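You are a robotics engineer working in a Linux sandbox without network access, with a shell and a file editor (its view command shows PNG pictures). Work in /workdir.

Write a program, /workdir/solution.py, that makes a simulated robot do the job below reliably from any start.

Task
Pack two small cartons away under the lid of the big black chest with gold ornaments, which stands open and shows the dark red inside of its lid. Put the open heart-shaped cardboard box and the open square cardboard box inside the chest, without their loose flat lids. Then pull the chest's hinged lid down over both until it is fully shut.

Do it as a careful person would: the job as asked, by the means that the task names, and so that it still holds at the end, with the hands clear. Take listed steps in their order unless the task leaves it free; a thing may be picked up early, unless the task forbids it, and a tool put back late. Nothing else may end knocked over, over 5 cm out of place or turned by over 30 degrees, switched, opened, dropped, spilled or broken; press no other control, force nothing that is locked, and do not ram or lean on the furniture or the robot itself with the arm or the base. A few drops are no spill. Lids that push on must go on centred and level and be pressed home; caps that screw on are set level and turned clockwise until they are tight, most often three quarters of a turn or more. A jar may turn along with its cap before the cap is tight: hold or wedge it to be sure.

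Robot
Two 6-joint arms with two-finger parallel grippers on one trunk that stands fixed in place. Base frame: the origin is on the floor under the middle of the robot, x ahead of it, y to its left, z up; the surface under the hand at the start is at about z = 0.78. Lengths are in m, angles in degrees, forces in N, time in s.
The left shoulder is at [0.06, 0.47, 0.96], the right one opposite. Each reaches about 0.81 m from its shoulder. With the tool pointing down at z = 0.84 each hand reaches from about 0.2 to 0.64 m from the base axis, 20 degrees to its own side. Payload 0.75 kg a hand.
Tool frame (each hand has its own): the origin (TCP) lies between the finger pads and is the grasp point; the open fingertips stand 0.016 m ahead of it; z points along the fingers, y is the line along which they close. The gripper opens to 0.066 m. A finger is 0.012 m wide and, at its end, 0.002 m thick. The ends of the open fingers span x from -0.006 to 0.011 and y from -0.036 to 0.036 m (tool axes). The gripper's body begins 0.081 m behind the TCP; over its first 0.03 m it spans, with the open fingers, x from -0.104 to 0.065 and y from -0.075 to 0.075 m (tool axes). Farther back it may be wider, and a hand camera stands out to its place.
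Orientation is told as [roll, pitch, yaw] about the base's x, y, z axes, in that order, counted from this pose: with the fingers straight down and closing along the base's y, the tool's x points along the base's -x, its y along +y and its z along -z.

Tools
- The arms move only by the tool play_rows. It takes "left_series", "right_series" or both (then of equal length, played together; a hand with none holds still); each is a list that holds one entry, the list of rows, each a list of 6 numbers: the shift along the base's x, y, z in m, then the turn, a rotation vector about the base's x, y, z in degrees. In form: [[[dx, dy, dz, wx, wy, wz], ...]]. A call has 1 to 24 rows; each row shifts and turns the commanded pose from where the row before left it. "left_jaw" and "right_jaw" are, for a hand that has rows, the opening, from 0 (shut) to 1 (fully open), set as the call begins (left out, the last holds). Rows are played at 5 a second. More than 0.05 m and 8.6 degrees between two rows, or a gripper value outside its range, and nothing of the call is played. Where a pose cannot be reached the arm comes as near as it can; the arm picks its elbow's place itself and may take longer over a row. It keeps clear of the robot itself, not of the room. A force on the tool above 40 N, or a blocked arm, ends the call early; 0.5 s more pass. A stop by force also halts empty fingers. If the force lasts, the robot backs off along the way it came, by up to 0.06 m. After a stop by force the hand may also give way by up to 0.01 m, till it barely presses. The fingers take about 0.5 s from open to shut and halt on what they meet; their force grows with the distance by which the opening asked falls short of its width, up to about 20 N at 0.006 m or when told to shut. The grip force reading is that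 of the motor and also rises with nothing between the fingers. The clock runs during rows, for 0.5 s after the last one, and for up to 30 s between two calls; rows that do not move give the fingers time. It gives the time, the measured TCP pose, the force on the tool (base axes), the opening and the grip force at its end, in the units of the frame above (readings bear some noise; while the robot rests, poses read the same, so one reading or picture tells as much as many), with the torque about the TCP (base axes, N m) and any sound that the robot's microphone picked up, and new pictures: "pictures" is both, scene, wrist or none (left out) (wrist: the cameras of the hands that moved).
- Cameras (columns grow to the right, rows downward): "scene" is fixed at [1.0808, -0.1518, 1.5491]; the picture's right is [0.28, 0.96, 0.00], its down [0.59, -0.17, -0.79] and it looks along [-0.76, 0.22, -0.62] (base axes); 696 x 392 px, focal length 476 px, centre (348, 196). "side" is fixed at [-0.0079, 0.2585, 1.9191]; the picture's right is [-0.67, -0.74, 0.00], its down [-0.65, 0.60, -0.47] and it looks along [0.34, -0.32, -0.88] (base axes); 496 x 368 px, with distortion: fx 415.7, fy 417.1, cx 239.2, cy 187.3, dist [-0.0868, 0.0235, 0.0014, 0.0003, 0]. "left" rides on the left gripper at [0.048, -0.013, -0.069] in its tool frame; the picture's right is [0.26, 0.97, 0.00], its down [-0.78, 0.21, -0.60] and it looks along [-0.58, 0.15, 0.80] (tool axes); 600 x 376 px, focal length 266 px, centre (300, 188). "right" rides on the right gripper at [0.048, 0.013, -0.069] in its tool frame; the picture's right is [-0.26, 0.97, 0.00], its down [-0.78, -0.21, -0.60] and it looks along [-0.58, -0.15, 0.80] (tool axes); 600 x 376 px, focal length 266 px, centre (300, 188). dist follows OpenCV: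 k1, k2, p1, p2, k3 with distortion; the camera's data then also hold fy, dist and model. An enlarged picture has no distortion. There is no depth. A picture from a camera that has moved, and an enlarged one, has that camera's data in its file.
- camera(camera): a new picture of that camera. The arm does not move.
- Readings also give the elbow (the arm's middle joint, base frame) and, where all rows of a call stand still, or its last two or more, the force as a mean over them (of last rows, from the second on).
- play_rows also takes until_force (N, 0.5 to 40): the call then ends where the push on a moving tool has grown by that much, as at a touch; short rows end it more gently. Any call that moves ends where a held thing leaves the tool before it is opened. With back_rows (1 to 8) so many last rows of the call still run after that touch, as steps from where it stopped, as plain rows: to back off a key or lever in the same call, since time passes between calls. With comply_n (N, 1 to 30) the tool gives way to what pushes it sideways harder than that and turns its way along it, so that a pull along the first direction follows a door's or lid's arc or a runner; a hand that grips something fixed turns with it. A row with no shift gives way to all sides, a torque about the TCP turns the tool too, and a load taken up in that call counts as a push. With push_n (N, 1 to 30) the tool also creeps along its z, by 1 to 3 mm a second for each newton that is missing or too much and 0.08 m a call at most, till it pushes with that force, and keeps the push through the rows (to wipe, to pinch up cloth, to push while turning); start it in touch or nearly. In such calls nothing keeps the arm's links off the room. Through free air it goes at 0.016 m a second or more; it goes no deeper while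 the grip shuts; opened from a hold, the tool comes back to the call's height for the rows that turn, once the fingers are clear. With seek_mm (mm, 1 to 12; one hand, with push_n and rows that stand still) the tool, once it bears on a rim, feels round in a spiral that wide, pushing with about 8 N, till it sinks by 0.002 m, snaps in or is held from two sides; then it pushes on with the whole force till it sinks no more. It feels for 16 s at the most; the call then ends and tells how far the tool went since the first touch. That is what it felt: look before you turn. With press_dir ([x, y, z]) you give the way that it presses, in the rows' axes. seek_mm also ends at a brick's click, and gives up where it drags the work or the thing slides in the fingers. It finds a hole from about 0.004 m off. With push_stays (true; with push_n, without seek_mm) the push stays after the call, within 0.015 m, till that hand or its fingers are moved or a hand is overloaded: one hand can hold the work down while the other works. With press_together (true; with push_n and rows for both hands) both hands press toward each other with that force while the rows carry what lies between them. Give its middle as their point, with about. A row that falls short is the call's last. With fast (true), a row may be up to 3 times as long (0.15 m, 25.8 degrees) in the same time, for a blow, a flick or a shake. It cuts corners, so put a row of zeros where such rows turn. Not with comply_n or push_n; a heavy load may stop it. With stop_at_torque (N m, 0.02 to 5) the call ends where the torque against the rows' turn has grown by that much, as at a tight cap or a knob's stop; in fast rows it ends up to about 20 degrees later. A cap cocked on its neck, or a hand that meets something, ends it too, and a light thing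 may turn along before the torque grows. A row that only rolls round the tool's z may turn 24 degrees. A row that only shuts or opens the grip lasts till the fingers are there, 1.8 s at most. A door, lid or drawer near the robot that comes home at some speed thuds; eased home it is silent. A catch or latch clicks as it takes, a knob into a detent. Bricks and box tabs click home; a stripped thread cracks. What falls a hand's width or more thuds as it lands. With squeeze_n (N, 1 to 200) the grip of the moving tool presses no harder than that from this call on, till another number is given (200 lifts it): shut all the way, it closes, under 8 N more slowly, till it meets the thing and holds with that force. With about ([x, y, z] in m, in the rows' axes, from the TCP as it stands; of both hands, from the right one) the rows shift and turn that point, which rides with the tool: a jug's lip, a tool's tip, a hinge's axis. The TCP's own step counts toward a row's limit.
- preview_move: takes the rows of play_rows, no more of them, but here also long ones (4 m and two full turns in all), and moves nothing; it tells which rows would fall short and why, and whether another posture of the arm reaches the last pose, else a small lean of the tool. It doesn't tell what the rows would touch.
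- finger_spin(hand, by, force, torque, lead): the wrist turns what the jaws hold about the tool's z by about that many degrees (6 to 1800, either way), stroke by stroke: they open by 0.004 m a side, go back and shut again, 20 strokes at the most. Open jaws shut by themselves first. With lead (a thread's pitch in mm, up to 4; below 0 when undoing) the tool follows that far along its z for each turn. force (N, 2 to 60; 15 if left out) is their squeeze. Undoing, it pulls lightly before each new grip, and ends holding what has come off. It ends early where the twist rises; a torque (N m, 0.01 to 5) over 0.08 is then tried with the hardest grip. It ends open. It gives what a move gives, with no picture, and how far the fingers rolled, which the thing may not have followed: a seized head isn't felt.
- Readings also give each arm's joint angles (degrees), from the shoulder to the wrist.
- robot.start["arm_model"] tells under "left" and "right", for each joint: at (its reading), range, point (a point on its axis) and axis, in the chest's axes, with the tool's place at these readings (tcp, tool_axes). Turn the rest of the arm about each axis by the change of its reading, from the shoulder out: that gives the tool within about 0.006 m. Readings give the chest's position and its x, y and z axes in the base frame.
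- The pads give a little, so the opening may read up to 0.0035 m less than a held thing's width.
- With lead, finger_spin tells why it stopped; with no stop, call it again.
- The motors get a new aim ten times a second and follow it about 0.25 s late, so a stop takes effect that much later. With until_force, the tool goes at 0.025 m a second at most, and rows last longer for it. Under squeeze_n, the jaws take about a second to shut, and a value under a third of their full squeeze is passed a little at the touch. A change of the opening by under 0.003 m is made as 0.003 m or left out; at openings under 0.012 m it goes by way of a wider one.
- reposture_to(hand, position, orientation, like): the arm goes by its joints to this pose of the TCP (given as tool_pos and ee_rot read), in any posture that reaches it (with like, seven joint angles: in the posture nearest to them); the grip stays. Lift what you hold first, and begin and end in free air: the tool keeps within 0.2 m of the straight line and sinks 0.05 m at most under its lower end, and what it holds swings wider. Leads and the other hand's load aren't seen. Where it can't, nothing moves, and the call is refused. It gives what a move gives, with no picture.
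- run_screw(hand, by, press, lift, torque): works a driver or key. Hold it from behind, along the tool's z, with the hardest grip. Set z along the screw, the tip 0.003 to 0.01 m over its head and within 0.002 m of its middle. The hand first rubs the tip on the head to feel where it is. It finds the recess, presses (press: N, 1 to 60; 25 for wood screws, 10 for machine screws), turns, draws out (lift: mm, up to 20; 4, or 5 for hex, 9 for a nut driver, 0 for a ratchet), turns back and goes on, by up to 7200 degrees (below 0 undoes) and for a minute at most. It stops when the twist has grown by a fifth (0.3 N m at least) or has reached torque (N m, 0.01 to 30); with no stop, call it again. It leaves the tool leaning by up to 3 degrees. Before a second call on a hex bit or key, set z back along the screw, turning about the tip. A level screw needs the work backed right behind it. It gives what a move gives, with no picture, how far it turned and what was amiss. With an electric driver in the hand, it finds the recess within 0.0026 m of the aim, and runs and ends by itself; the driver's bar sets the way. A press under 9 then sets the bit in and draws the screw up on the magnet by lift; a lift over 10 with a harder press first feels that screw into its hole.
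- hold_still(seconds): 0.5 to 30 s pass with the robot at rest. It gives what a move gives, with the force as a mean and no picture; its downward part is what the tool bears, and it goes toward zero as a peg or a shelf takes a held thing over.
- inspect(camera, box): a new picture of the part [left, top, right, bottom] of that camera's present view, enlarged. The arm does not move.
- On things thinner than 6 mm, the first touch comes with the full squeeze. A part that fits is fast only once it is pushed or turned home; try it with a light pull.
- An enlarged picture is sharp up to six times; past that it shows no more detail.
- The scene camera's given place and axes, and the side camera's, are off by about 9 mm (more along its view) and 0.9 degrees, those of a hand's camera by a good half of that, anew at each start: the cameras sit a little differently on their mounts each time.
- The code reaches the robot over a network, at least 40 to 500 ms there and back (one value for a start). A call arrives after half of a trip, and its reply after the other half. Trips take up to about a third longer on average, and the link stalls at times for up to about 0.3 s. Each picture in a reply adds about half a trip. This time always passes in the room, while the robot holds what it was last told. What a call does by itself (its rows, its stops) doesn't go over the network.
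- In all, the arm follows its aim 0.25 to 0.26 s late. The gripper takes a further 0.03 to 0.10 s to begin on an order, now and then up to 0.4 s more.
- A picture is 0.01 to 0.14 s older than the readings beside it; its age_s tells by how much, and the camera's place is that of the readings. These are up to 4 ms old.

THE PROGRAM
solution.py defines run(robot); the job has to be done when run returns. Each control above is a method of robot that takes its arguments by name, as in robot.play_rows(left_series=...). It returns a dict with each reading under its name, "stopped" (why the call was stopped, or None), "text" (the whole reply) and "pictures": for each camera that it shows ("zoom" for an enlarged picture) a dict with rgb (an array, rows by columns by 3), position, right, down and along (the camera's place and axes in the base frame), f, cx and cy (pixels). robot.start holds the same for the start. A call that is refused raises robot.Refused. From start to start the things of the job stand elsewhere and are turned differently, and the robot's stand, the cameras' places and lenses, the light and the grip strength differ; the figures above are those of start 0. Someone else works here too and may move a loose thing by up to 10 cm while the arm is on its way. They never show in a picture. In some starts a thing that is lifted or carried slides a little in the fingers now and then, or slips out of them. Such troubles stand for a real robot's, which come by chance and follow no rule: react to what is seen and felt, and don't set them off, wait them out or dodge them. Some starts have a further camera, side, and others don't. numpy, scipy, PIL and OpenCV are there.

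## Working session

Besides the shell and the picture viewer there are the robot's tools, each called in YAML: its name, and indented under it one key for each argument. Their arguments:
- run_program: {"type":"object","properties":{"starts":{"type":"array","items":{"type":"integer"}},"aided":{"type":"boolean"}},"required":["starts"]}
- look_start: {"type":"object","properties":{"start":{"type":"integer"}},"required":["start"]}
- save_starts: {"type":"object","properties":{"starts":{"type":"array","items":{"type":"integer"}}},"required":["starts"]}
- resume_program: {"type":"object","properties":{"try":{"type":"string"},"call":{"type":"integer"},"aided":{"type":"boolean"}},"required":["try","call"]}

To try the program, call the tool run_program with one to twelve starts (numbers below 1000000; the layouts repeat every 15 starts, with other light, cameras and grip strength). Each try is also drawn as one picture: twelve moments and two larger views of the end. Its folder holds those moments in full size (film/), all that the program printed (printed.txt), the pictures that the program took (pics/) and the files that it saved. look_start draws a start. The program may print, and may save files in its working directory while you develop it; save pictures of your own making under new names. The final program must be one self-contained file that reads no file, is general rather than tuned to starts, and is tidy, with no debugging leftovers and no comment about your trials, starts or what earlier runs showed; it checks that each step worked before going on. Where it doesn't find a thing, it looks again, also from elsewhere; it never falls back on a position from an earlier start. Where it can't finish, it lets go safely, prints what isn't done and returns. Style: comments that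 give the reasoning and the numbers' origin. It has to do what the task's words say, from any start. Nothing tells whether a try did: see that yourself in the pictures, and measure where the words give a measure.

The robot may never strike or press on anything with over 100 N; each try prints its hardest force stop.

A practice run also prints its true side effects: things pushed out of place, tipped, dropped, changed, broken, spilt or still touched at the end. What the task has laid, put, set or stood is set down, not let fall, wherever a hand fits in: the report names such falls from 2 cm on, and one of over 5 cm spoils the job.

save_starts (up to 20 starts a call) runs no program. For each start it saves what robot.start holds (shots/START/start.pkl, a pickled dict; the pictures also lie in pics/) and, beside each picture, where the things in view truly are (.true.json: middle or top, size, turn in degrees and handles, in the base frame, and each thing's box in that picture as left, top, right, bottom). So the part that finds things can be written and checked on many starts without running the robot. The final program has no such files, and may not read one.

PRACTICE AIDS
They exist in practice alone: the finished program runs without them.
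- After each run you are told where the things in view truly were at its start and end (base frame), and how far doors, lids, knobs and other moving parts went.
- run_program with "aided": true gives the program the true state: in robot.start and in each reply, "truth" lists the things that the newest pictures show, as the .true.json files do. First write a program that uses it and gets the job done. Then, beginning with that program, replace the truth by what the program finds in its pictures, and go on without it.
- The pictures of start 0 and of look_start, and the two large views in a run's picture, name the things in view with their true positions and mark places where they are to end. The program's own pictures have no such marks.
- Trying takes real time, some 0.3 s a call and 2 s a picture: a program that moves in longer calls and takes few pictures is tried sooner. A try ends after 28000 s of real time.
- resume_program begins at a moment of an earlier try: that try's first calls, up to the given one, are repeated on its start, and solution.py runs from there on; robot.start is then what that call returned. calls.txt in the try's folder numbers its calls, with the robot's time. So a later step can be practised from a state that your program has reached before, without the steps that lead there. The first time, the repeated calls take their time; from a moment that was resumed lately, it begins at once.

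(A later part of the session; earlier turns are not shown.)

```bash
cd /workdir && cat parts/50_belief.py parts/70_lid.py parts/90_dev.py build.py
```

```text
# ---------------------------------------------------------------------------
# What is known about the places of things
# ---------------------------------------------------------------------------

class Thing:
    """Something that stands level. Its x, y and yaw are numbers of the Belief."""

    DRIFT = np.array([0.001, 0.001, 0.3 * DEG])     # allowed between two pictures
    SPREAD = np.array([0.03, 0.03, 8 * DEG])        # of a new guess

    def __init__(self, name, shape, belief, first):
        self.name, self.shape, self.key = name, shape, shape.key
        self.slot = first + np.arange(len(self.DRIFT))
        self.place = belief.state[first:first + len(self.DRIFT)]
        self.z = TABLE_Z
        self.found = False

    @property
    def pose(self):
        return upright(*self.place[:3], self.z)

    def edges(self, place, z):
        return apply(upright(*place, z), self.shape.edges)

    def faces(self, place, z):
        return apply(upright(*place, z), self.shape.faces)


class Chest(Thing):
    """Its fourth number is the lid's angle."""

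    DRIFT = np.r_[Thing.DRIFT, 0.2 * DEG]
    SPREAD = np.r_[Thing.SPREAD, 4 * DEG]

    def __init__(self, belief, first):
        super().__init__("chest", chest_shape(), belief, first)
        self.lid = lid_shape()
        self.key = np.r_[self.key, np.zeros(len(self.lid.edges), bool)]

    @property
    def lid_angle(self):
        return self.place[3]

    def edges(self, place, z):
        return np.r_[super().edges(place[:3], z), apply(lid_frame(upright(*place[:3], z), place[3]), self.lid.edges)]

    def faces(self, place, z):
        return np.r_[super().faces(place[:3], z), apply(lid_frame(upright(*place[:3], z), place[3]), self.lid.faces)]


class Carton(Thing):
    def __init__(self, name, belief, first, outline, height, creases, walls, yaws):
        """walls: the points (x, y, direction) of the outline where a wall may be pinched."""
        super().__init__(name, carton_shape(outline, height, WALL, creases), belief, first)
        self.outline, self.height, self.walls, self.yaws = outline, height, walls, yaws
        rings = [pieces(np.c_[outline, np.full(len(outline), z)], 0.018, True)[:, 0] for z in (0, height)]
        self.hull = np.concatenate(rings)
        self.rim = pieces(np.c_[inset(outline, WALL / 2), np.full(len(outline), height)], 0.006, True)
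        self.held = None            # its pose in the tool frame while it is carried

    @property
    def inside(self):
        return self.found and self.z > TABLE_Z

    def block(self):
        return self.pose, self.hull.min(0), self.hull.max(0)

    def rim_glow(self, view, camera, pose):
        """By how much, as a logarithm, the rim outshines what lies 5 mm to either side of it."""
        across = np.cross(self.rim[:, 1] - self.rim[:, 0], (0, 0, 1))
        across *= 0.005 / np.linalg.norm(across, axis=1, keepdims=True)
        points = self.rim.mean(1, keepdims=True) + across[:, None] * np.array([[-1], [0], [1]])
        pixels = view.pixels(camera, apply(pose, points))
        light = sample(view.image, pixels)[sample(view.free, pixels).min(1) > 0.99][..., :2].mean(-1)
        return np.median(light @ (-0.5, 1, -0.5)) if len(light) else 0.0


Sighting = namedtuple("Sighting", "arm state covariance support seen")


class Belief:
    """A Kalman filter over the errors of both hands' readings and the places of three things.

    One picture of a thing of known shape tells how the hand stands to it. The
    readings are good in position (4 mm) and poor in angle (2.5 degrees), so
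    pictures from several places sort out whose error is whose.
    """

    HAND_ERROR = np.r_[[0.004] * 3, [2.5 * DEG] * 3]
    # From one posture to a like one the errors change by about the first amount,
    # and by the second more for each quarter turn of the fingers' direction.
    HAND_DRIFT = np.r_[[0.002] * 3, [0.8 * DEG] * 3]
    TURN_DRIFT = np.r_[[0.010] * 3, [2.5 * DEG] * 3]

    def __init__(self):
        self.state = np.zeros(22)
        self.covariance = np.diag(np.r_[self.HAND_ERROR, self.HAND_ERROR, np.ones(10)] ** 2)
        self.directions = {1: np.array([0, 0, -1.0]), -1: np.array([0, 0, -1.0])}

    @staticmethod
    def hand_slot(side):
        return slice(0, 6) if side > 0 else slice(6, 12)

    def sighting(self, arm, thing, screens, span, guess=None, z=None):
        """Fits a thing to a hand's view, starting from where it is believed to be.

        The numbers that a guess gives (the others being NaN) are taken afresh from
        it. screens are faces of other things that may hide it. Nothing is changed yet.
        """
        view, state, covariance = arm.look(), self.state.copy(), self.covariance.copy()
        slots = np.r_[np.arange(len(state))[self.hand_slot(arm.side)], thing.slot]
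        turn = np.linalg.norm(view.reading[:3, 2] - self.directions[arm.side]) / np.sqrt(2)
        covariance[slots, slots] += np.r_[np.hypot(self.HAND_DRIFT, turn * self.TURN_DRIFT), thing.DRIFT] ** 2
        if guess is not None:
            given = np.isfinite(guess)
            fresh = thing.slot[given]
            state[fresh], covariance[fresh, :], covariance[:, fresh] = np.array(guess)[given], 0, 0
            covariance[fresh, fresh] = thing.SPREAD[given] ** 2
        z = thing.z if z is None else z
        faces = np.concatenate([thing.faces(state[thing.slot], z), *screens])
        shown = in_sight(thing.edges(state[thing.slot], z).mean(1), arm.camera[:3, 3], faces)
        if not (shown & thing.key).any():
            return Sighting(arm, state, covariance, 0.0, 0.0)

        def project(view, change):
            numbers = state[slots] + change
            return view.pixels(nudged(view.reading, numbers[:6]) @ arm.mount, thing.edges(numbers[6:], z)[shown])

        before = covariance[np.ix_(slots, slots)]
        change, after, support = align([view], project, before, span + int(30 * turn))
        gain = covariance[:, slots] @ np.linalg.inv(before)
        return Sighting(arm, state + gain @ change, covariance - gain @ (before - after) @ gain.T,
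                        *rating(support, thing.key, shown))

    def accept(self, sighting):
        self.state[:], self.covariance = sighting.state, sighting.covariance
        self.directions[sighting.arm.side] = sighting.arm.reading[:3, 2]


def rating(support, key, shown):
    """How well the edges in sight are borne out, and what share of the key edges is in sight."""
    seen = np.isfinite(support)
    weight = seen * np.where(key[shown], 1.0, 0.5)
    return np.nansum(support * weight) / max(weight.sum(), 1), (seen & key[shown]).sum() / key.sum()


    # -- The lid ----------------------------------------------------------------------

    def lid_grip(self, arm, angle, depth, tilt, under):
        """The tool pose, from the arm's own side, with the open fingers astride the lid.

        The lower fingertip is depth inside the lid's side edge and so far under its
        plate, and the fingers point down at the lid's plane by tilt.
        """
        s = arm.side
        sideways = np.eye(4)
        sideways[:3, :3] = np.array([(-1, 0, 0), (0, 0, -s), (0, -s, 0)]).T
        tip = frame((-LID_GRIP_RADIUS, s * (LID_HALF_WIDTH - depth), -under), (s * tilt, 0, 0))
        return lid_frame(self.chest.pose, angle) @ tip @ sideways @ frame((0, -s * FULL_OPENING / 2, -TIP_Z))

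    def straddle_lid(self, arm):
        """Brings the open fingers astride the standing lid from its side."""
        angle = self.chest.lid_angle
        # Coming from in front keeps the hand off the things that stand behind the chest.
        self.travel(arm, self.lid_grip(arm, angle - 25 * DEG, -0.09, 0, LID_PLAY), jaw=1.0)
        self.travel(arm, self.lid_grip(arm, angle, -0.07, 0, LID_PLAY), look=True)
        # Lying sideways, the hand is up to 2 cm from where it is read, so it is measured anew, twice.
        for depth in (-0.03, PULL_DEPTH):
            if not self.track_chest(arm, 0.1):
                raise Mishap("the chest is not seen from the side")
            arm.glide(self.lid_grip(arm, self.chest.lid_angle, depth, 0, LID_PLAY), 0.003)

    def lower_lid(self, arm):
        """Pulls the lid forward till it rests on the lower finger, lowers it and slips that finger out."""
        start = self.chest.lid_angle / DEG
        for degrees in [d for d in (start - 4, 90, 80, 70, 60, 50, 40, 30, 20, 10, 4) if d <= start - 4]:
            # The hinge holds the lid down to about 70 degrees. From there on the upper finger is idle.
            share = np.clip((60 - degrees) / 40, 0, 1)
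            depth = PULL_DEPTH + share * (REST_DEPTH - PULL_DEPTH)
            pose = self.lid_grip(arm, degrees * DEG, depth, share * REST_TILT, LID_PLAY * (degrees > 60))
            arm.shift_to(pose)
            trace("lid", degrees, difference(pose, arm.pose)[:3] * 1000, difference(pose, arm.pose)[3:] / DEG)
            if degrees in (50, 30, 10):
                self.track_chest(arm, 0.05, [(degrees + 1) * DEG])
        # The finger stays just off the rim, as it would drag the chest along. If it comes
        # to rest higher than asked it may be touching, and is raised by as much again.
        gap = 0.003
        arm.shift_to(self.lid_grip(arm, 0, REST_DEPTH, REST_TILT, -gap), 0.003)
        for depth in (REST_DEPTH - 0.006, 0.006, 0.0, -0.008):
            above = arm.pose[2, 3] - self.lid_grip(arm, 0, depth, REST_TILT, -gap)[2, 3]
            gap += 2 * above if above > 0.0015 else 0
            trace("lid out", depth, above * 1000, gap * 1000, arm.opening)
            arm.shift_to(self.lid_grip(arm, 0, depth, REST_TILT, -gap), 0.002)
        arm.glide(self.lid_grip(arm, 0, -0.07, REST_TILT, -0.03), 0.02)

    def close_lid(self):
        def stretch(arm):
            return np.linalg.norm(arm.wrist_offset(self.lid_grip(arm, self.chest.lid_angle, PULL_DEPTH, 0, LID_PLAY)))

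        arm = min(self.arms, key=stretch)
        self.inspect_chest(arm)
        self.straddle_lid(arm)
        self.lower_lid(arm)
        if self.track_chest(arm, 0.05, [0.0]) and abs(self.chest.lid_angle) < 2 * DEG:
            print("The lid is shut.")
        self.travel(arm, self.park_pose(arm))


LID_GRIP_RADIUS = 0.15
LID_PLAY = 0.012
PULL_DEPTH = 0.036
REST_DEPTH = 0.018
REST_TILT = 22 * DEG


def run(robot):
    job = Job(robot)
    try:
        job.survey()
        for carton in job.cartons:
            job.pack(carton)
        job.close_lid()
    except Mishap as mishap:
        print(f"Not done: {mishap}.")




TRACE = []
CALLS = []
def trace(*a):
    def f(x):
        if isinstance(x, (float, np.floating)): return f"{x:.3f}"
        if isinstance(x, np.ndarray): return np.array2string(x, precision=3 if np.abs(x).max() < 0.999 else 2, suppress_small=True)
        if isinstance(x, tuple): return "(" + " ".join(map(f, x)) + ")"
        return str(x)
    TRACE.append(f"[{len(CALLS)-1}] " + " ".join(map(f, a)))

class _Log:
    def __init__(s, robot):
        s.r = robot; s.Refused = robot.Refused; s.start = robot.start; CALLS[:] = [('start', {}, robot.start)]
    def __getattr__(s, n):
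        f = getattr(s.r, n)
        def g(**k):
            o = f(**k); CALLS.append((n, k, o))
            if 'heard' in o['text']: trace('HEARD', o['text'][o['text'].index('heard'):][:60].replace('\n', ' '))
            if o['stopped']: trace('STOPPED', o['stopped'])
            return o
        return g

_run, _print = run, print
def print(*a):
    trace('PRINT', *a); _print(*a)
def run(robot):
    import pickle
    try: _run(_Log(robot))
    finally:
        if type(robot).__name__ != 'Replay':
            pickle.dump(CALLS, open('log.pkl', 'wb')); open('trace.txt', 'w').write('\n'.join(TRACE) + '\n')
import sys,glob,re
P=sorted(p for p in glob.glob('/workdir/parts/[1-8]*.py') if 'arm0' not in p)
s=''.join(open(p).read() for p in P)
open('/workdir/core.py','w').write(s+open('/workdir/parts/90_dev.py').read())
if 'final' in sys.argv:
    s=''.join(l for l in s.splitlines(True) if not re.match(r'\s*trace\(',l))
    open('/workdir/solution.py','w').write(s)
else: open('/workdir/solution.py','w').write(open('/workdir/core.py').read())
```

```bash
cd /workdir && cat parts/60_job.py
```

```text
# ---------------------------------------------------------------------------
# The job
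# ---------------------------------------------------------------------------

# The part of the table that is searched, as middle and half size: all that the hands reach.
TABLE_AREA = ((0.42, 0.0), (0.22, 0.50))
# How far the fingertips go down a wall, each with what it counts against a plan, as
# clearance. 22 mm stops 3.5 mm short of the heart's floor and outlasts two long
# slides; less is taken only where the hand needs the height over the chest's rim.
HOLDS = ((0.022, 0.0), (0.017, 0.002), (0.012, 0.007))
SHORT_HOLD = 0.008      # with less, one more slide may take the carton out of the fingers
HOPELESS = -0.004       # the merit of a plan that has no clearance left
PINCH_JAW = 0.40        # 26 mm: over 10 mm of room on both sides of a wall
RELEASE_JAW = 0.20      # 13 mm: lets go without the fingers' backs nearing anything
CARRY_HEIGHT = 0.14     # of a carton's bottom: 4 cm over the rim, for the arm's sag and a slide

Plan = namedtuple("Plan", "merit arm grip")


class Job:
    def __init__(self, robot):
        self.belief = belief = Belief()
        self.arms = [Arm(robot, name, side, belief.state[belief.hand_slot(side)])
                     for name, side in (("left", 1), ("right", -1))]
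        self.chest = Chest(belief, 12)
        # The heart is pinched on one of its two straight sides, near its centre of weight.
        (x, y), (dx, dy) = HEART_HALF[2:4].mean(0), HEART_HALF[3] - HEART_HALF[2]
        slope = np.arctan2(dy, dx)
        self.cartons = [
            Carton("heart-shaped box", belief, 16, HEART_OUTLINE, 0.028, (0, len(HEART_HALF) - 1),
                   [(x, y, slope), (-x, y, -slope)], np.arange(0, 360, 12) * DEG),
            Carton("square box", belief, 19, SQUARE_OUTLINE, 0.035, range(4),
                   [(0.036 * np.sin(a), -0.036 * np.cos(a), a) for a in np.arange(4) * 90 * DEG],
                   np.arange(0, 90, 9) * DEG)]

    # -- Seeing ---------------------------------------------------------------

    def sight(self, arm, thing, span, guess=None, z=None):
        """Fits a thing to a hand's view, leaving out what the chest or the hand's load hides."""
        screens = [self.chest.faces(self.chest.place, TABLE_Z)] if thing is not self.chest else []
        if arm.load:
            screens.append(apply(arm.pose @ arm.load.held, arm.load.shape.faces))
        return self.belief.sighting(arm, thing, screens, span, guess, z)

    def track_chest(self, arm, share=0.2, lid_angles=(np.nan,)):
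        """Fits the chest where it is believed to be, its lid at the believed angle or one of these.

        Tells whether it is there, or None if less than this share of its rim is in sight.
        """
        sightings = [self.sight(arm, self.chest, 30, (np.nan, np.nan, np.nan, angle)) for angle in lid_angles]
        best = max(sightings, key=lambda s: s.support)
        trace("track chest", best.support, best.seen, best.state[self.belief.hand_slot(arm.side)] * np.r_[[1000] * 3, [1 / DEG] * 3], best.state[12:14], best.state[14:16] / DEG)
        if best.seen < share:
            return None
        # Clutter bears out about 0.4 of any wire frame, the chest itself 0.65 and more.
        if best.support > 0.55:
            self.belief.accept(best)
        return best.support > 0.55

    def spot_chest(self, arm):
        """Searches a view for the chest, standing anywhere and open toward the robot."""
        shape = self.chest.shape
        guesses = sweep(arm.look(), arm.camera, shape.edges[shape.key], grid((0.45, 0), (0.18, 0.30), 0.006),
                        np.arange(-40, 41, 4) * DEG, TABLE_Z, 2, 4)
        sightings = [self.sight(arm, self.chest, 20, (*guess, LID_OPEN)) for guess in guesses]
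        best = max(sightings, key=lambda s: (s.support - 0.4) * s.seen, default=None)
        trace("spot chest", *[(s.support, s.seen) for s in sightings])
        if best is None or best.support < 0.6 or best.seen < 0.5:
            return False
        self.belief.accept(best)
        self.chest.found = True
        return True

    def spot_carton(self, arm, carton, area=TABLE_AREA):
        """Searches a view for a carton that stands in this area, on the table or in the chest."""
        view, camera = arm.look(), arm.camera
        places = grid(*area, 0.004)
        local = np.abs(apply(inverse(self.chest.pose), np.c_[places, np.zeros(len(places))])[:, :2])
        # No carton's middle comes nearer than 3 cm to a wall.
        levels = ((TABLE_Z, (local > np.add(OUTER_WALL, 0.025)).any(1)),
                  (TABLE_Z + CHEST_FLOOR, (local < np.subtract(OPENING, 0.025)).all(1)))
        # The nearer the camera, the more pixels lie between two places of the grid.
        slack = int(np.clip(round(0.002 * view.focal / (camera[2, 3] - TABLE_Z - carton.height)), 1, 5))
        patch = np.c_[grid((0, 0), (0.018, 0.018), 0.012), np.full(16, carton.height)]
        best, best_merit = None, 0
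        for z, allowed in levels:
            if not allowed.any():
                continue
            # Cardboard is yellower than most of the table: only the yellowest places are tried.
            points = np.c_[places[allowed], np.full(allowed.sum(), z)][:, None] + patch
            free = sample(view.free, view.pixels(camera, points))
            yellow = (ochre(view, camera, points) * free).sum(1) / (free.sum(1) + 3)
            likely = places[allowed][np.argsort(-yellow)[:2000]]
            for guess in sweep(view, camera, carton.shape.edges[carton.shape.key], likely, carton.yaws, z, slack, 3):
                sighting = self.sight(arm, carton, 6 + 3 * slack, guess, z)
                seen_from = nudged(view.reading, sighting.state[self.belief.hand_slot(arm.side)]) @ arm.mount
                glow = carton.rim_glow(view, seen_from, upright(*sighting.state[carton.slot], z))
                merit = (sighting.support - 0.4) * sighting.seen
                trace("  carton", sighting.state[carton.slot], z, sighting.support, sighting.seen, glow)
                if sighting.support > 0.58 and sighting.seen > 0.45 and glow > 0.15 and merit > best_merit:
                    best, best_merit = (sighting, z), merit
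        if best is None:
            return False
        self.belief.accept(best[0])
        carton.z, carton.found = best[1], True
        return True

    def measure_load(self, arm):
        """Measures how the carton sits in the fingers, and gives how far they reach down its wall."""
        carton, view = arm.load, arm.look()
        # Between the pads it can slide and swing in their plane, but hardly across it.
        spread = np.array([0.005, 0.002, 0.005, 4 * DEG, 10 * DEG, 3 * DEG])
        for span in (60, 20):
            held = carton.held
            shown = in_sight(apply(held, carton.shape.edges.mean(1)), arm.mount[:3, 3], apply(held, carton.shape.faces))

            def moved(change):
                return frame(change[:3], change[3:]) @ held

            change, _, support = align(
                [view], lambda v, change: v.pixels(arm.mount, apply(moved(change), carton.shape.edges[shown])),
                np.diag(spread ** 2), span)
            carton.held = moved(change)
            trace("load", change[:3] * 1000, change[3:] / DEG, *rating(support, carton.key, shown), arm.opening)
        if rating(support, carton.key, shown)[0] < 0.5:
            raise Mishap(f"the {carton.name} is not seen in the fingers")
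        return carton.height - apply(inverse(carton.held), (0, 0, TIP_Z))[2]

    # -- Getting about ----------------------------------------------------------

    def obstacles(self, but=None):
        blocks = chest_blocks(self.chest.pose, self.chest.lid_angle) if self.chest.found else []
        return blocks + [c.block() for c in self.cartons if c.found and c is not but]

    def room(self, arm, poses):
        """The least clearance of the hand and its load at these poses."""
        points = hand_points(FULL_OPENING if arm.load is None else 0.0)
        if arm.load:
            points = np.r_[points, apply(arm.load.held, arm.load.hull)]
        return clearance(np.concatenate([apply(pose, points) for pose in poses]), self.obstacles(arm.load))

    def travel(self, arm, goal, jaw=None, look=False):
        """Goes to a pose in free air: straight if that keeps 3 cm clear, else higher and nearer the robot."""
        start = arm.pose

        def aside(pose, height, back):
            return frame((-back, 0, max(0.0, TABLE_Z + height - pose[2, 3]))) @ pose

        ways = [[goal]] + [[aside(start, height, 0), aside(start, height, back), aside(goal, height, back),
                            aside(goal, height, 0), goal]
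                           for back in (0, 0.05, 0.10) for height in (0.18, 0.24, 0.32)]
        wanted = min(0.03, self.room(arm, [start, goal]) - 0.001)
        best, most = None, -np.inf
        for way in ways:
            poses = [arm.eased(pose) for a, b in zip([start] + way, way)
                     if not np.allclose(a, b) for pose in arm.route(a, b)]
            room = self.room(arm, poses) if poses else wanted
            if room > most:
                best, most = poses, room
            if room >= wanted:
                break
        trace("travel", arm.name, goal[:3, 3], len(best), most, wanted)
        if most < min(wanted, 0.01):
            raise Mishap(f"the {arm.name} hand has no clear way")
        arm.move(best, jaw, look)

    def park_pose(self, arm):
        return tool_pose(0.28, arm.side * 0.45, TABLE_Z + 0.34)

    def make_way_for(self, arm):
        for other in self.arms:
            if other is not arm and np.linalg.norm(other.pose[:3, 3] - self.park_pose(other)[:3, 3]) > 0.06:
                self.travel(other, self.park_pose(other), jaw=1.0)

    def viewpoints(self, arm, point, distance, ahead):
        """Poses from which the camera shows a point, so far ahead of the fingers' direction."""
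        self.make_way_for(arm)
        target = arm.mount[:3, 3] + distance * np.array([-np.sin(ahead), 0, np.cos(ahead)])
        for swing in np.array([0, 30, -30, 60, -60]) * DEG:
            for lean in np.array([0, 10, -10, 20, 30]) * DEG:
                yaw = 0.7 * arm.heading(point) + swing * arm.side
                pose = tool_pose(*point, yaw=yaw) @ frame(rotation=(0, -lean, 0)) @ frame(-target)
                if arm.reaches(pose) and self.room(arm, [pose]) > 0.04 and in_sight(
                        np.array([point]), (pose @ arm.mount)[:3, 3], self.chest.faces(self.chest.place, TABLE_Z)).all():
                    yield pose
                    break

    # -- Finding things -----------------------------------------------------------

    def survey(self):
        """Calibrates both cameras, and finds the chest and whichever cartons show."""
        finger_views = {arm: [arm.view] for arm in self.arms}
        calibrated = set()
        # High up and leaning forward, with the fingers shut, a camera sees its half of the table.
        for x, y, lean, yaw in ((0.21, 0.18, 16, 15), (0.26, 0.20, 22, 0), (0.20, 0.30, 20, 30), (0.18, 0.15, 8, 0)):
            poses = {arm: tool_pose(x, arm.side * y, TABLE_Z + 0.39, 0, -lean * DEG, -arm.side * yaw * DEG)
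                     for arm in self.arms}
            play({arm: arm.rows_to([pose]) + [STILL] for arm, pose in poses.items()}, 1.0, look=True)
            for arm in self.arms:
                finger_views[arm].append(arm.view)
                if arm not in calibrated and arm.calibrate(finger_views[arm][-2:]):
                    calibrated.add(arm)
            play({arm: [STILL] * 4 for arm in self.arms}, 0.0, look=True)
            for arm in self.arms:
                if not (self.chest.found and self.track_chest(arm)):
                    self.spot_chest(arm)
            if self.chest.found and len(calibrated) == len(self.arms):
                break
        if not self.chest.found:
            raise Mishap("the open chest was not found")
        for arm, carton in itertools.product(self.arms, self.cartons):
            if not carton.found:
                self.spot_carton(arm, carton, self.own_half(arm))

    @staticmethod
    def own_half(arm):
        (x, y), (half_x, half_y) = TABLE_AREA
        return (x, y + arm.side * (half_y / 2 - 0.05)), (half_x, half_y / 2 + 0.05)

    def inspect_chest(self, arm, lid_angles=(np.nan,)):
        """Looks at the whole chest between the open fingers, which sets this hand's error right."""
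        middle = apply(self.chest.pose, (0, 0, CHEST_TOP))
        for pose in itertools.islice(self.viewpoints(arm, middle, 0.36, 30 * DEG), 3):
            self.travel(arm, pose, jaw=1.0, look=True)
            if self.track_chest(arm, 0.2, lid_angles) or self.spot_chest(arm):
                return
        raise Mishap("the chest is not seen")

    def search(self, carton, near=None):
        """Looks for a carton: round the place where it was last, in the chest, then all over the table."""
        carton.found = False
        spots = [self.chest.place[:2]] + list(grid((0.40, 0), (0.08, 0.32), 0.16))
        if near is not None:
            spots = [near] * 2 + sorted(spots, key=lambda spot: np.linalg.norm(spot - near))
        for count, spot in enumerate(spots):
            arm = min(self.arms, key=lambda arm: np.linalg.norm(arm.shoulder[:2] - spot))
            poses = list(self.viewpoints(arm, (*spot, TABLE_Z + 0.03), 0.36, 17 * DEG))
            if poses:
                self.travel(arm, poses[count % 2 % len(poses)], jaw=1.0, look=True)
                self.track_chest(arm)
                if self.spot_carton(arm, carton):
                    return
        raise Mishap(f"the {carton.name} was not found")

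    # -- Planning -------------------------------------------------------------------

    def placing(self, arm, carton, held):
        """Where in the chest a carton that is held like this had best stand.

        Gives the merit (the clearance, less small penalties) and the carton's pose in the chest.
        """
        chest = self.chest.pose
        blocks = self.obstacles(carton)
        if not any(other.inside for other in self.cartons if other is not carton):
            # The half of the floor on the other arm's side stays free for the other carton.
            blocks.append((chest, (-1, min(0, -arm.side), 0), (1, max(0, -arm.side), 0.01)))
        hand, grip = hand_points(RELEASE_JAW * FULL_OPENING), inverse(held)
        options = []
        for (x, y), yaw in itertools.product(grid((0, 0), (0.045, 0.048), 0.012), np.arange(0, 360, 15) * DEG):
            stand = upright(x, y, yaw, CHEST_FLOOR)
            if np.linalg.norm(arm.wrist_offset(chest @ stand @ grip)) <= REACH:
                options.append((min(clearance(apply(chest @ stand, carton.hull), blocks), 0.011), stand))
        best = (HOPELESS, None)
        for room, stand in sorted(options, key=lambda option: -option[0]):
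            if room <= max(best[0], 0.002):
                break
            # At full stretch the hand only clears the rim if it stops 4 mm short of the floor.
            for gap in (0.0, 0.004):
                pose = chest @ raised(stand, gap) @ grip
                if arm.reaches(pose):
                    # Rolled round, the camera would look away from the chest.
                    penalty = 0.002 * abs(arm.wrist_angles(pose)[1]) + 0.75 * gap
                    merit = min(room, clearance(apply(pose, hand), blocks)) - penalty
                    best = max(best, (merit, raised(stand, gap)), key=lambda option: option[0])
        return best

    def pick_merit(self, arm, carton, grip):
        pose = carton.pose @ grip
        if not arm.reaches(pose):
            return -np.inf
        room = clearance(apply(pose, hand_points(PINCH_JAW * FULL_OPENING)), self.obstacles(carton))
        # The table's clutter begins behind the cartons, so a wall that faces the robot is better.
        beyond = pose[0, 3] - carton.place[0] + 0.036
        return min(room - 0.003, 0.012) - 0.03 * beyond - 0.001 * abs(arm.wrist_angles(pose)[1])

    def plan(self, carton):
        """Chooses arm, wall and lean for the most room both at the pick and in the chest.

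        The open hand is too narrow for either carton, so it pinches one wall. It may
        lean along that wall, which extends the reach and lifts parts of the hand.
        """
        best = Plan(HOPELESS, None, None)
        leans = np.array([0, 6, -6, 12, -12, 20, -20]) * DEG
        for (hold, penalty), lean, arm, flip in itertools.product(HOLDS, leans, self.arms, (0, np.pi)):
            penalty += 0.008 * abs(lean)
            grips = [upright(x, y, direction, carton.height - hold) @ tool_pose(0, WALL / 2, 0, yaw=flip)
                     @ frame(rotation=(0, lean, 0)) @ frame((0, 0, -TIP_Z)) for x, y, direction in carton.walls]
            merit, grip = max(((self.pick_merit(arm, carton, g), g) for g in grips), key=lambda pair: pair[0])
            if merit - penalty > best.merit:
                merit = min(merit, self.placing(arm, carton, inverse(grip))[0]) - penalty
                best = max(best, Plan(merit, arm, grip), key=lambda plan: plan.merit)
        if best.arm is None:
            raise Mishap(f"no hand has room to take the {carton.name}")
        trace("plan", best.arm.name, best.merit, best.grip[:3, 3], np.arccos(-best.grip[2, 2]) / DEG)
        return best

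    # -- Packing --------------------------------------------------------------------

    def pick(self, carton):
        """Pinches a wall and lifts the carton. Returns the arm that holds it."""
        _, arm, grip = self.plan(carton)
        self.inspect_chest(arm)
        self.spot_carton(arm, carton, (carton.place[:2], (0.04, 0.04)))
        _, arm, grip = self.plan(carton)
        self.make_way_for(arm)
        self.travel(arm, arm.eased(raised(carton.pose @ grip, 0.11)), jaw=PINCH_JAW)
        # Someone may move the carton meanwhile, so it is looked at till the fingertips are just over its rim.
        for height in (0.08, 0.05, 0.03):
            arm.glide(arm.eased(raised(carton.pose @ grip, height)), 0.004, 0.04)
            before = carton.pose
            if not self.spot_carton(arm, carton, (carton.place[:2], (0.02, 0.02))):
                carton.found = False
                raise Mishap(f"the {carton.name} is no longer where it was")
            # The square looks the same after a quarter turn.
            period = carton.yaws[-1] + carton.yaws[1]
            carton.place[2] += period * round((yaw_of(before) - carton.place[2]) / period)
            shift = difference(carton.pose, before)
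            trace("shift", shift[:3] * 1000, shift[5] / DEG, self.pick_merit(arm, carton, grip))
            if abs(shift[5]) > 15 * DEG or self.pick_merit(arm, carton, grip) < -0.003:
                raise Mishap(f"the {carton.name} has been moved")
        if np.linalg.norm(shift[:2]) > 0.003:
            arm.glide(arm.eased(raised(carton.pose @ grip, height)), 0.003)
        arm.glide(carton.pose @ grip)
        trace("at grip", difference(carton.pose @ grip, arm.pose)[:3] * 1000, difference(carton.pose @ grip, arm.pose)[3:] / DEG)
        arm.set_jaw(0.0)
        # Empty fingers read 0, and about 1 mm with a wall between their soft pads.
        if not 0.0004 < arm.opening < 0.006:
            carton.found = False
            raise Mishap(f"the fingers missed the {carton.name}")
        arm.load, carton.held, carton.found = carton, inverse(grip), False
        for height in (0.04, CARRY_HEIGHT):
            arm.glide(arm.eased(raised(carton.pose @ inverse(carton.held), height)), 0.02, 0.06)
            if self.measure_load(arm) < SHORT_HOLD:
                raise Mishap(f"the {carton.name} has slid too far down the fingers")
        return arm

    def set_down(self, arm, stand, heights):
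        """Lowers the load onto stand(), measuring it at these heights as it may slide, and lets go."""
        carton = arm.load

        def aim(height):
            return arm.eased(raised(stand() @ inverse(carton.held), height))

        for height in heights:
            arm.glide(aim(height), 0.004)
            self.measure_load(arm)
        arm.glide(aim(0.0))
        trace("at floor", difference(aim(0), arm.pose)[:3] * 1000, difference(aim(0), arm.pose)[3:] / DEG)
        if arm.pose[2, 3] > aim(0.015)[2, 3]:
            raise Mishap(f"the {carton.name} does not come down")
        arm.set_jaw(RELEASE_JAW)
        placed = arm.pose @ carton.held
        arm.load = None
        carton.place[:] = *placed[:2, 3], yaw_of(placed)
        arm.glide(arm.eased(raised(arm.pose, 0.12)), 0.02, 0.03)

    def put(self, arm):
        """Carries the carton over the chest by the shortest way and sets it on its floor."""
        carton = arm.load
        merit, stand = self.placing(arm, carton, carton.held)
        if stand is None:
            raise Mishap(f"there is no room for the {carton.name}")
        trace("placing", merit, stand[:3, 3], yaw_of(stand) / DEG)

        def aim(height):
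            return arm.eased(raised(self.chest.pose @ stand @ inverse(carton.held), height))

        self.travel(arm, aim(CARRY_HEIGHT - CHEST_FLOOR), look=True)
        self.measure_load(arm)
        # Fingers and load leave little of the chest in sight, but enough to tell if it has been moved.
        if self.track_chest(arm, 0.08) is False:
            raise Mishap("the chest is not where it was")
        arm.glide(aim(CHEST_TOP + 0.01), 0.004)
        self.measure_load(arm)
        self.track_chest(arm, 0.08)
        self.set_down(arm, lambda: self.chest.pose @ stand, (0.04, 0.014))
        self.track_chest(arm, 0.08)
        self.spot_carton(arm, carton, (carton.place[:2], (0.02, 0.02)))

    def recover(self, arm):
        """After a mishap: brings the hand into free air, and what it holds back to where it stood."""
        carton = arm.load
        if carton and arm.opening < 0.0004:
            print(f"The {carton.name} has slipped out of the fingers.")
            carton.place[:2] = (arm.pose @ carton.held)[:2, 3]
            arm.load = None
        elif carton:
            above = arm.eased(raised(carton.pose @ inverse(carton.held), CARRY_HEIGHT))
            if np.linalg.norm(above[:2, 3] - arm.pose[:2, 3]) > 0.03:
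                arm.glide(arm.eased(raised(arm.pose, above[2, 3] - arm.pose[2, 3])), 0.02, 0.03)
                self.travel(arm, above)
            self.set_down(arm, lambda: carton.pose, (0.014,))
        if arm.pose[2, 3] < TABLE_Z + 0.16:
            arm.set_jaw(max(arm.jaw, RELEASE_JAW))
            arm.glide(arm.eased(raised(arm.pose, TABLE_Z + 0.18 - arm.pose[2, 3])), 0.02, 0.03)

    def pack(self, carton):
        for _ in range(6):
            try:
                for arm in self.arms:
                    self.recover(arm)
                if not carton.found:
                    self.search(carton, carton.place[:2].copy() if carton.place.any() else None)
                if carton.inside:
                    print(f"The {carton.name} stands in the chest.")
                    return
                self.put(self.pick(carton))
            except Mishap as mishap:
                print(f"Trying again: {mishap}.")
        raise Mishap(f"the {carton.name} could not be packed")
```

```bash
cd /workdir && cat parts/20_shapes.py parts/30_vision.py parts/35_find.py
```

```text
# ---------------------------------------------------------------------------
# Wire frames: the edges that a thing shows and the faces that hide edges.
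# ---------------------------------------------------------------------------

def pieces(corners, length, closed=False):
    """A polyline cut into pieces of about this length, as an array (piece, end, xyz)."""
    corners = np.asarray(corners, float)
    ends = np.roll(corners, -1, 0) if closed else corners[1:]
    cut = []
    for a, b in zip(corners, ends):
        line = np.linspace(a, b, max(1, round(np.linalg.norm(b - a) / length)) + 1)
        cut += zip(line[:-1], line[1:])
    return np.array(cut)


def band(ring_a, ring_b):
    """The triangles that join two closed rings of equally many corners."""
    next_a, next_b = np.roll(ring_a, -1, 0), np.roll(ring_b, -1, 0)
    return np.r_[np.stack([ring_a, next_a, ring_b], 1), np.stack([next_a, next_b, ring_b], 1)]


def fan(ring):
    """The triangles that fill a ring."""
    return np.stack([ring, np.roll(ring, -1, 0), np.broadcast_to(ring.mean(0), ring.shape)], 1)


def in_sight(points, eye, faces):
    """Which points no triangle hides from the eye (the Moeller-Trumbore ray test)."""
    if len(faces) == 0:
        return np.ones(len(points), bool)
    rays = points - eye
    side_a, side_b, offset = faces[:, 1] - faces[:, 0], faces[:, 2] - faces[:, 0], eye - faces[:, 0]
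    normal = np.cross(side_a, side_b)
    slope = -rays @ normal.T + 1e-18
    u = rays @ np.cross(side_b, offset).T / slope
    v = rays @ np.cross(offset, side_a).T / slope
    way = (offset * normal).sum(1) / slope
    # A face that lies within half a millimetre of a point is the point's own.
    before = way < 1 - 0.0005 / np.linalg.norm(rays, axis=1, keepdims=True)
    return ~((u >= 0) & (v >= 0) & (u + v <= 1) & (way > 0) & before).any(1)


class Shape:
    """Edges and faces of a thing. Its key edges show in any light, the others only help."""

    def __init__(self, key_edges, other_edges, faces):
        key_edges = np.concatenate(key_edges)
        self.edges = np.concatenate([key_edges, *other_edges])
        self.key = np.arange(len(self.edges)) < len(key_edges)
        self.faces = np.concatenate(faces)


def lid_shape():
    edges, faces, bottom = [], [], 0.0
    for half, top in LID_LAYERS:
        under, over = (rectangle(half, z) - (LID_LENGTH / 2, 0, 0) for z in (bottom, top))
        edges += [pieces(ring, 0.025, True) for ring in (under, over)]
        faces += [fan(under), fan(over), band(under, over)]
        bottom = top
    edges.append(pieces(rectangle(CAP_PANEL, bottom) - (LID_LENGTH / 2, 0, 0), 0.025, True))
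    return Shape(edges, [], faces)


def chest_shape():
    """The chest without its lid."""
    opening, lip, rim = (rectangle(half, CHEST_TOP) for half in (OPENING, RED_LIP, GOLD_RIM))
    underside, foot = rectangle(GOLD_RIM, RIM_UNDERSIDE), rectangle(OUTER_WALL, 0)
    # The side along the hinge is left out of the key edges: the lid covers it.
    key = [pieces(opening, 0.025, True)] + [pieces(np.roll(r, 1, 0), 0.025) for r in (lip, rim)]
    others = [pieces(r, 0.025, True) for r in (underside, foot, rectangle(OPENING, LINING_BOTTOM))]
    margin, top = WALL_FRAME
    for a, b in zip(foot, np.roll(foot, -1, 0)):
        along = (b - a) / np.linalg.norm(b - a) * margin
        line = np.array([a + along, b - along, b - along, a + along]) + np.outer((margin, margin, top, top), (0, 0, 1))
        others += [pieces(line, 0.035, True), pieces([a, a + (0, 0, RIM_UNDERSIDE)], 0.03)]
    faces = [band(opening, rim), band(rim, underside), band(rectangle(OUTER_WALL, CHEST_TOP), foot),
             band(opening, rectangle(OPENING, 0))]
    return Shape(key, others, faces)


def inset(outline, by):
    """A counter-clockwise outline moved inward by this much."""
    ahead = np.roll(outline, -1, 0) - outline
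    inward = ahead[:, ::-1] * (-1, 1) / np.linalg.norm(ahead, axis=1, keepdims=True)
    before = np.roll(inward, 1, 0)
    return outline + by * (inward + before) / (1 + (inward * before).sum(1, keepdims=True))


def carton_shape(outline, height, wall, creases):
    """An open carton. creases are the corners of its outline that show as upright edges."""
    def ring(line, z):
        return np.c_[line, np.full(len(line), z)]

    inner = inset(outline, wall)
    top, top_in, foot, floor = ring(outline, height), ring(inner, height), ring(outline, 0), ring(inner, wall)
    others = [pieces(r, 0.012, True) for r in (foot, floor)]
    others += [pieces([a[k], b[k]], 0.012) for k in creases for a, b in ((top, foot), (top_in, floor))]
    faces = [band(top, top_in), band(top, foot), band(top_in, floor), fan(floor), fan(foot)]
    return Shape([pieces(r, 0.012, True) for r in (top, top_in)], others, faces)


SQUARE_OUTLINE = np.array([(-1, -1), (1, -1), (1, 1), (-1, 1)]) * 0.036
HEART_OUTLINE = np.r_[HEART_HALF, HEART_HALF[-2:0:-1] * (-1, 1)]


# ---------------------------------------------------------------------------
# Pictures
# ---------------------------------------------------------------------------

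class View:
    """A hand camera's picture, with the hand's pose as read and the fingers' opening."""

    def __init__(self, picture, reading, opening):
        self.reading, self.opening = reading, opening
        self.focal = picture["f"]
        self.centre = np.array([picture["cx"], picture["cy"]]) - 0.5
        # In logarithms an edge is as strong in shadow as in light. The 12 grey
        # levels that are added keep the grain of the darkest parts down.
        self.image = cv2.GaussianBlur(np.log(picture["rgb"].astype(np.float32) + 12), (0, 0), 0.7)
        self.free = np.ones(self.image.shape[:2], np.float32)

    def pixels(self, camera, points):
        local = (points - camera[:3, 3]) @ camera[:3, :3]
        return local[..., :2] / np.maximum(local[..., 2:], 0.005) * self.focal + self.centre

    def hide_fingers(self, mount):
        """Marks the part of the picture that the fingers cover, with 4 pixels to spare."""
        covered = np.zeros(self.free.shape, np.uint8)
        for side, depths in itertools.product((1, -1), zip(FINGER[:-1, 0], FINGER[1:, 0])):
            corners = self.pixels(mount, finger_points(self.opening, depths) * (1, side, 1))
            cv2.fillConvexPoly(covered, cv2.convexHull(corners.round().astype(np.int32)), 1)
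        self.free = 1 - cv2.dilate(covered, np.ones((9, 9))).astype(np.float32)


def sample(image, pixels):
    """The image at these pixels, zero outside it."""
    flat = pixels.reshape(len(pixels), -1, 2).astype(np.float32)
    values = cv2.remap(image, flat, None, cv2.INTER_LINEAR, borderMode=cv2.BORDER_CONSTANT)
    return values.reshape(pixels.shape[:-1] + image.shape[2:])


def edges_beside(view, ends, span):
    """Looks for edges that run alongside pieces of line, up to span pixels to either side.

    Gives each piece's normal, the offsets and weights (0 to 1) of the edges
    found along it, and whether the piece itself lies in the free picture.
    Colour is averaged along a piece first, so grain and specks count little.
    """
    run = ends[:, 1] - ends[:, 0]
    normal = run[:, ::-1] * (-1, 1) / (np.linalg.norm(run, axis=1, keepdims=True) + 1e-9)
    steps = np.arange(-span - 2, span + 3)
    along = np.linspace(0.1, 0.9, 8)
    pixels = (ends[:, None, None, 0] + along[:, None] * run[:, None, None]
              + steps[:, None, None] * normal[:, None, None])
    profile = sample(view.image, pixels).mean(2)
    free = sample(view.free, pixels).min(2) > 0.99
    slope = np.linalg.norm(profile[:, 2:] - profile[:, :-2], axis=2) / 2 * (free[:, 2:] & free[:, :-2])
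    left, middle, right = slope[:, :-2], slope[:, 1:-1], slope[:, 2:]
    peak = (middle > left) & (middle >= right) & (left > 0) & (right > 0)
    offset = steps[2:-2] + peak * 0.5 * (right - left) / np.maximum(2 * middle - left - right, 1e-6)
    # A slope of 0.08 a pixel, some three times the table's pattern, counts half.
    weight = peak * middle ** 2 / (middle ** 2 + 0.08 ** 2)
    return normal, offset, weight, free[:, span:span + 5].all(1)


def align(views, project, covariance, span):
    """Finds the parameters that lay a wire frame on the edges in the pictures.

    project(view, parameters) gives the pieces' ends in pixels. The parameters
    are expected round zero with this covariance, and the edges within span
    pixels. Returns the parameters, their new covariance and, for each piece,
    how well an edge bears it out (0 to 1; not a number if out of the picture).
    """
    basis = np.linalg.cholesky(covariance).T
    size, random = len(basis), np.random.default_rng(0)

    def measure(guess, span):
        """How the pieces move with the parameters, and the edges beside them."""
        parts = []
        for view in views:
            ends = project(view, guess @ basis)
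            normal, offset, weight, seen = edges_beside(view, ends, span)
            moves = [project(view, guess @ basis + 1e-3 * b) - ends for b in basis]
            jacobian = np.stack([(m.mean(1) * normal).sum(1) / 1e-3 for m in moves], 1)
            parts.append((jacobian, offset, weight, seen))
        return [np.concatenate(p) for p in zip(*parts)]

    def improve(guess, span, tries):
        """Many edges run side by side, so least squares start from many random tries."""
        jacobian, offset, weight, seen = measure(guess, span)
        jacobian[~weight.any(1)] = 0
        shifts, rows = np.arange(-span - 3, span + 3.1, 0.5), np.arange(len(offset))

        def matcher(width):
            match = weight[:, None] * np.exp(-0.5 * ((shifts[:, None] - offset[:, None]) / width) ** 2)
            support, target = match.max(2), np.take_along_axis(offset, match.argmax(2), 1)

            def matches(steps):
                columns = np.clip(((steps @ jacobian.T - shifts[0]) * 2 + 0.5).astype(int), 0, len(shifts) - 1)
                return support[rows, columns], target[rows, columns]
            return matches

        # The tries are drawn so that most of them stay inside the span.
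        tight = np.eye(size) + jacobian.T @ jacobian / (1 + weight.any(1).sum()) / (span / 3) ** 2
        steps = random.multivariate_normal(np.zeros(size), np.linalg.inv(tight), tries)
        steps[0] = 0
        for width, keep in ((2.5, 300), (1.5, 100), (1.0, 30), (1.0, 1)):
            matches = matcher(width)
            score = matches(steps)[0].sum(1) - 0.5 * ((guess + steps) ** 2).sum(1)
            steps = steps[np.argsort(-score)[:keep]]
            for _ in range(3):
                support, target = matches(steps)
                weighted = jacobian.T * support[:, None] / 0.7 ** 2     # an edge is good to 0.7 pixels
                certainty = weighted @ jacobian + np.eye(size)
                steps = np.linalg.solve(certainty, weighted @ target[..., None] - guess[:, None])[..., 0]
        return guess + steps[0], certainty[0], np.where(seen, matches(steps)[0][0], np.nan)

    guess = np.zeros(size)
    for span, tries in ((span, 12000), (min(span, 12), 4000), (4, 1)):
        guess, certainty, support = improve(guess, span, tries)
    return guess @ basis, basis.T @ np.linalg.solve(certainty, basis), support


def finger_edges(opening):
    """The outlines of the fingers' last 30 mm as the hand's own camera sees them."""
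    tip, root = (finger_points(opening - 0.0008, [z]) for z in FINGER[:2, 0])
    # Corner 0 is the pad's far edge, 2 its near edge and 3 the back's near edge.
    outline = pieces([root[0], tip[0], tip[2], root[3]], 0.005)
    return np.r_[outline, outline * (1, -1, 1)]


def edge_maps(view, slack):
    """For each of 8 directions, how clear an edge runs that way within slack pixels."""
    x, y = np.meshgrid(np.arange(-6, 7), np.arange(-6, 7))
    maps = []
    for angle in np.arange(8) * np.pi / 8:
        along, across = x * np.cos(angle) + y * np.sin(angle), y * np.cos(angle) - x * np.sin(angle)
        kernel = across * np.exp(-0.5 * (across / 0.8) ** 2 - 0.5 * (along / 2.5) ** 2)
        slope = np.linalg.norm(cv2.filter2D(view.image, -1, kernel / (kernel * across).sum()), axis=2)
        maps.append(cv2.dilate(slope ** 2 / (slope ** 2 + 0.08 ** 2), np.ones((2 * slack + 1,) * 2)))
    # Clutter answers in all directions, a true edge not across itself.
    return np.array(maps) - 0.5 * np.roll(maps, 4, 0)


def grid(middle, half_size, step):
    """Places (x, y) that cover a rectangle."""
    axes = [m + np.arange(-h, h + step / 2, step) for m, h in zip(middle, half_size)]
    return np.array(list(itertools.product(*axes)))


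def sweep(view, camera, edges, places, yaws, z, slack, count):
    """Tries level edges at all these places and yaws; gives the best few (x, y, yaw), 2 cm apart."""
    maps = np.pad(edge_maps(view, slack) * view.free, ((0, 0), (1, 1), (1, 1)))
    last = np.array(maps.shape[:0:-1]) - 1
    shifts = (np.c_[places, np.zeros(len(places))] @ camera[:3, :3]).astype(np.float32)
    scores = []
    for yaw in yaws:
        local = apply(inverse(camera) @ upright(0, 0, yaw, z), edges).astype(np.float32)
        middle, run = local.mean(1) + shifts[:, None], local[:, 1] - local[:, 0]
        ray = middle[..., :2] / np.maximum(middle[..., 2:], 0.005)
        run = run[:, :2] - ray * run[:, 2:]
        direction = np.round(np.arctan2(run[..., 1], run[..., 0]) * 8 / np.pi).astype(int) % 8
        pixel = np.clip(ray * view.focal + view.centre + 1.5, 0, last).astype(int)
        scores.append(maps[direction, pixel[..., 1], pixel[..., 0]].mean(1))
    scores, best = np.array(scores), []
    while len(best) < count and scores.max() > 0:
        which, where = np.unravel_index(scores.argmax(), scores.shape)
        best.append((*places[where], yaws[which]))
        scores[:, np.linalg.norm(places - places[where], axis=1) < 0.02] = 0
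    return best


def ochre(view, camera, points):
    """How much yellower than blue the picture is at these points, as a logarithm."""
    colour = sample(view.image, view.pixels(camera, points))
    return colour[..., :2].mean(-1) - colour[..., 2]
```

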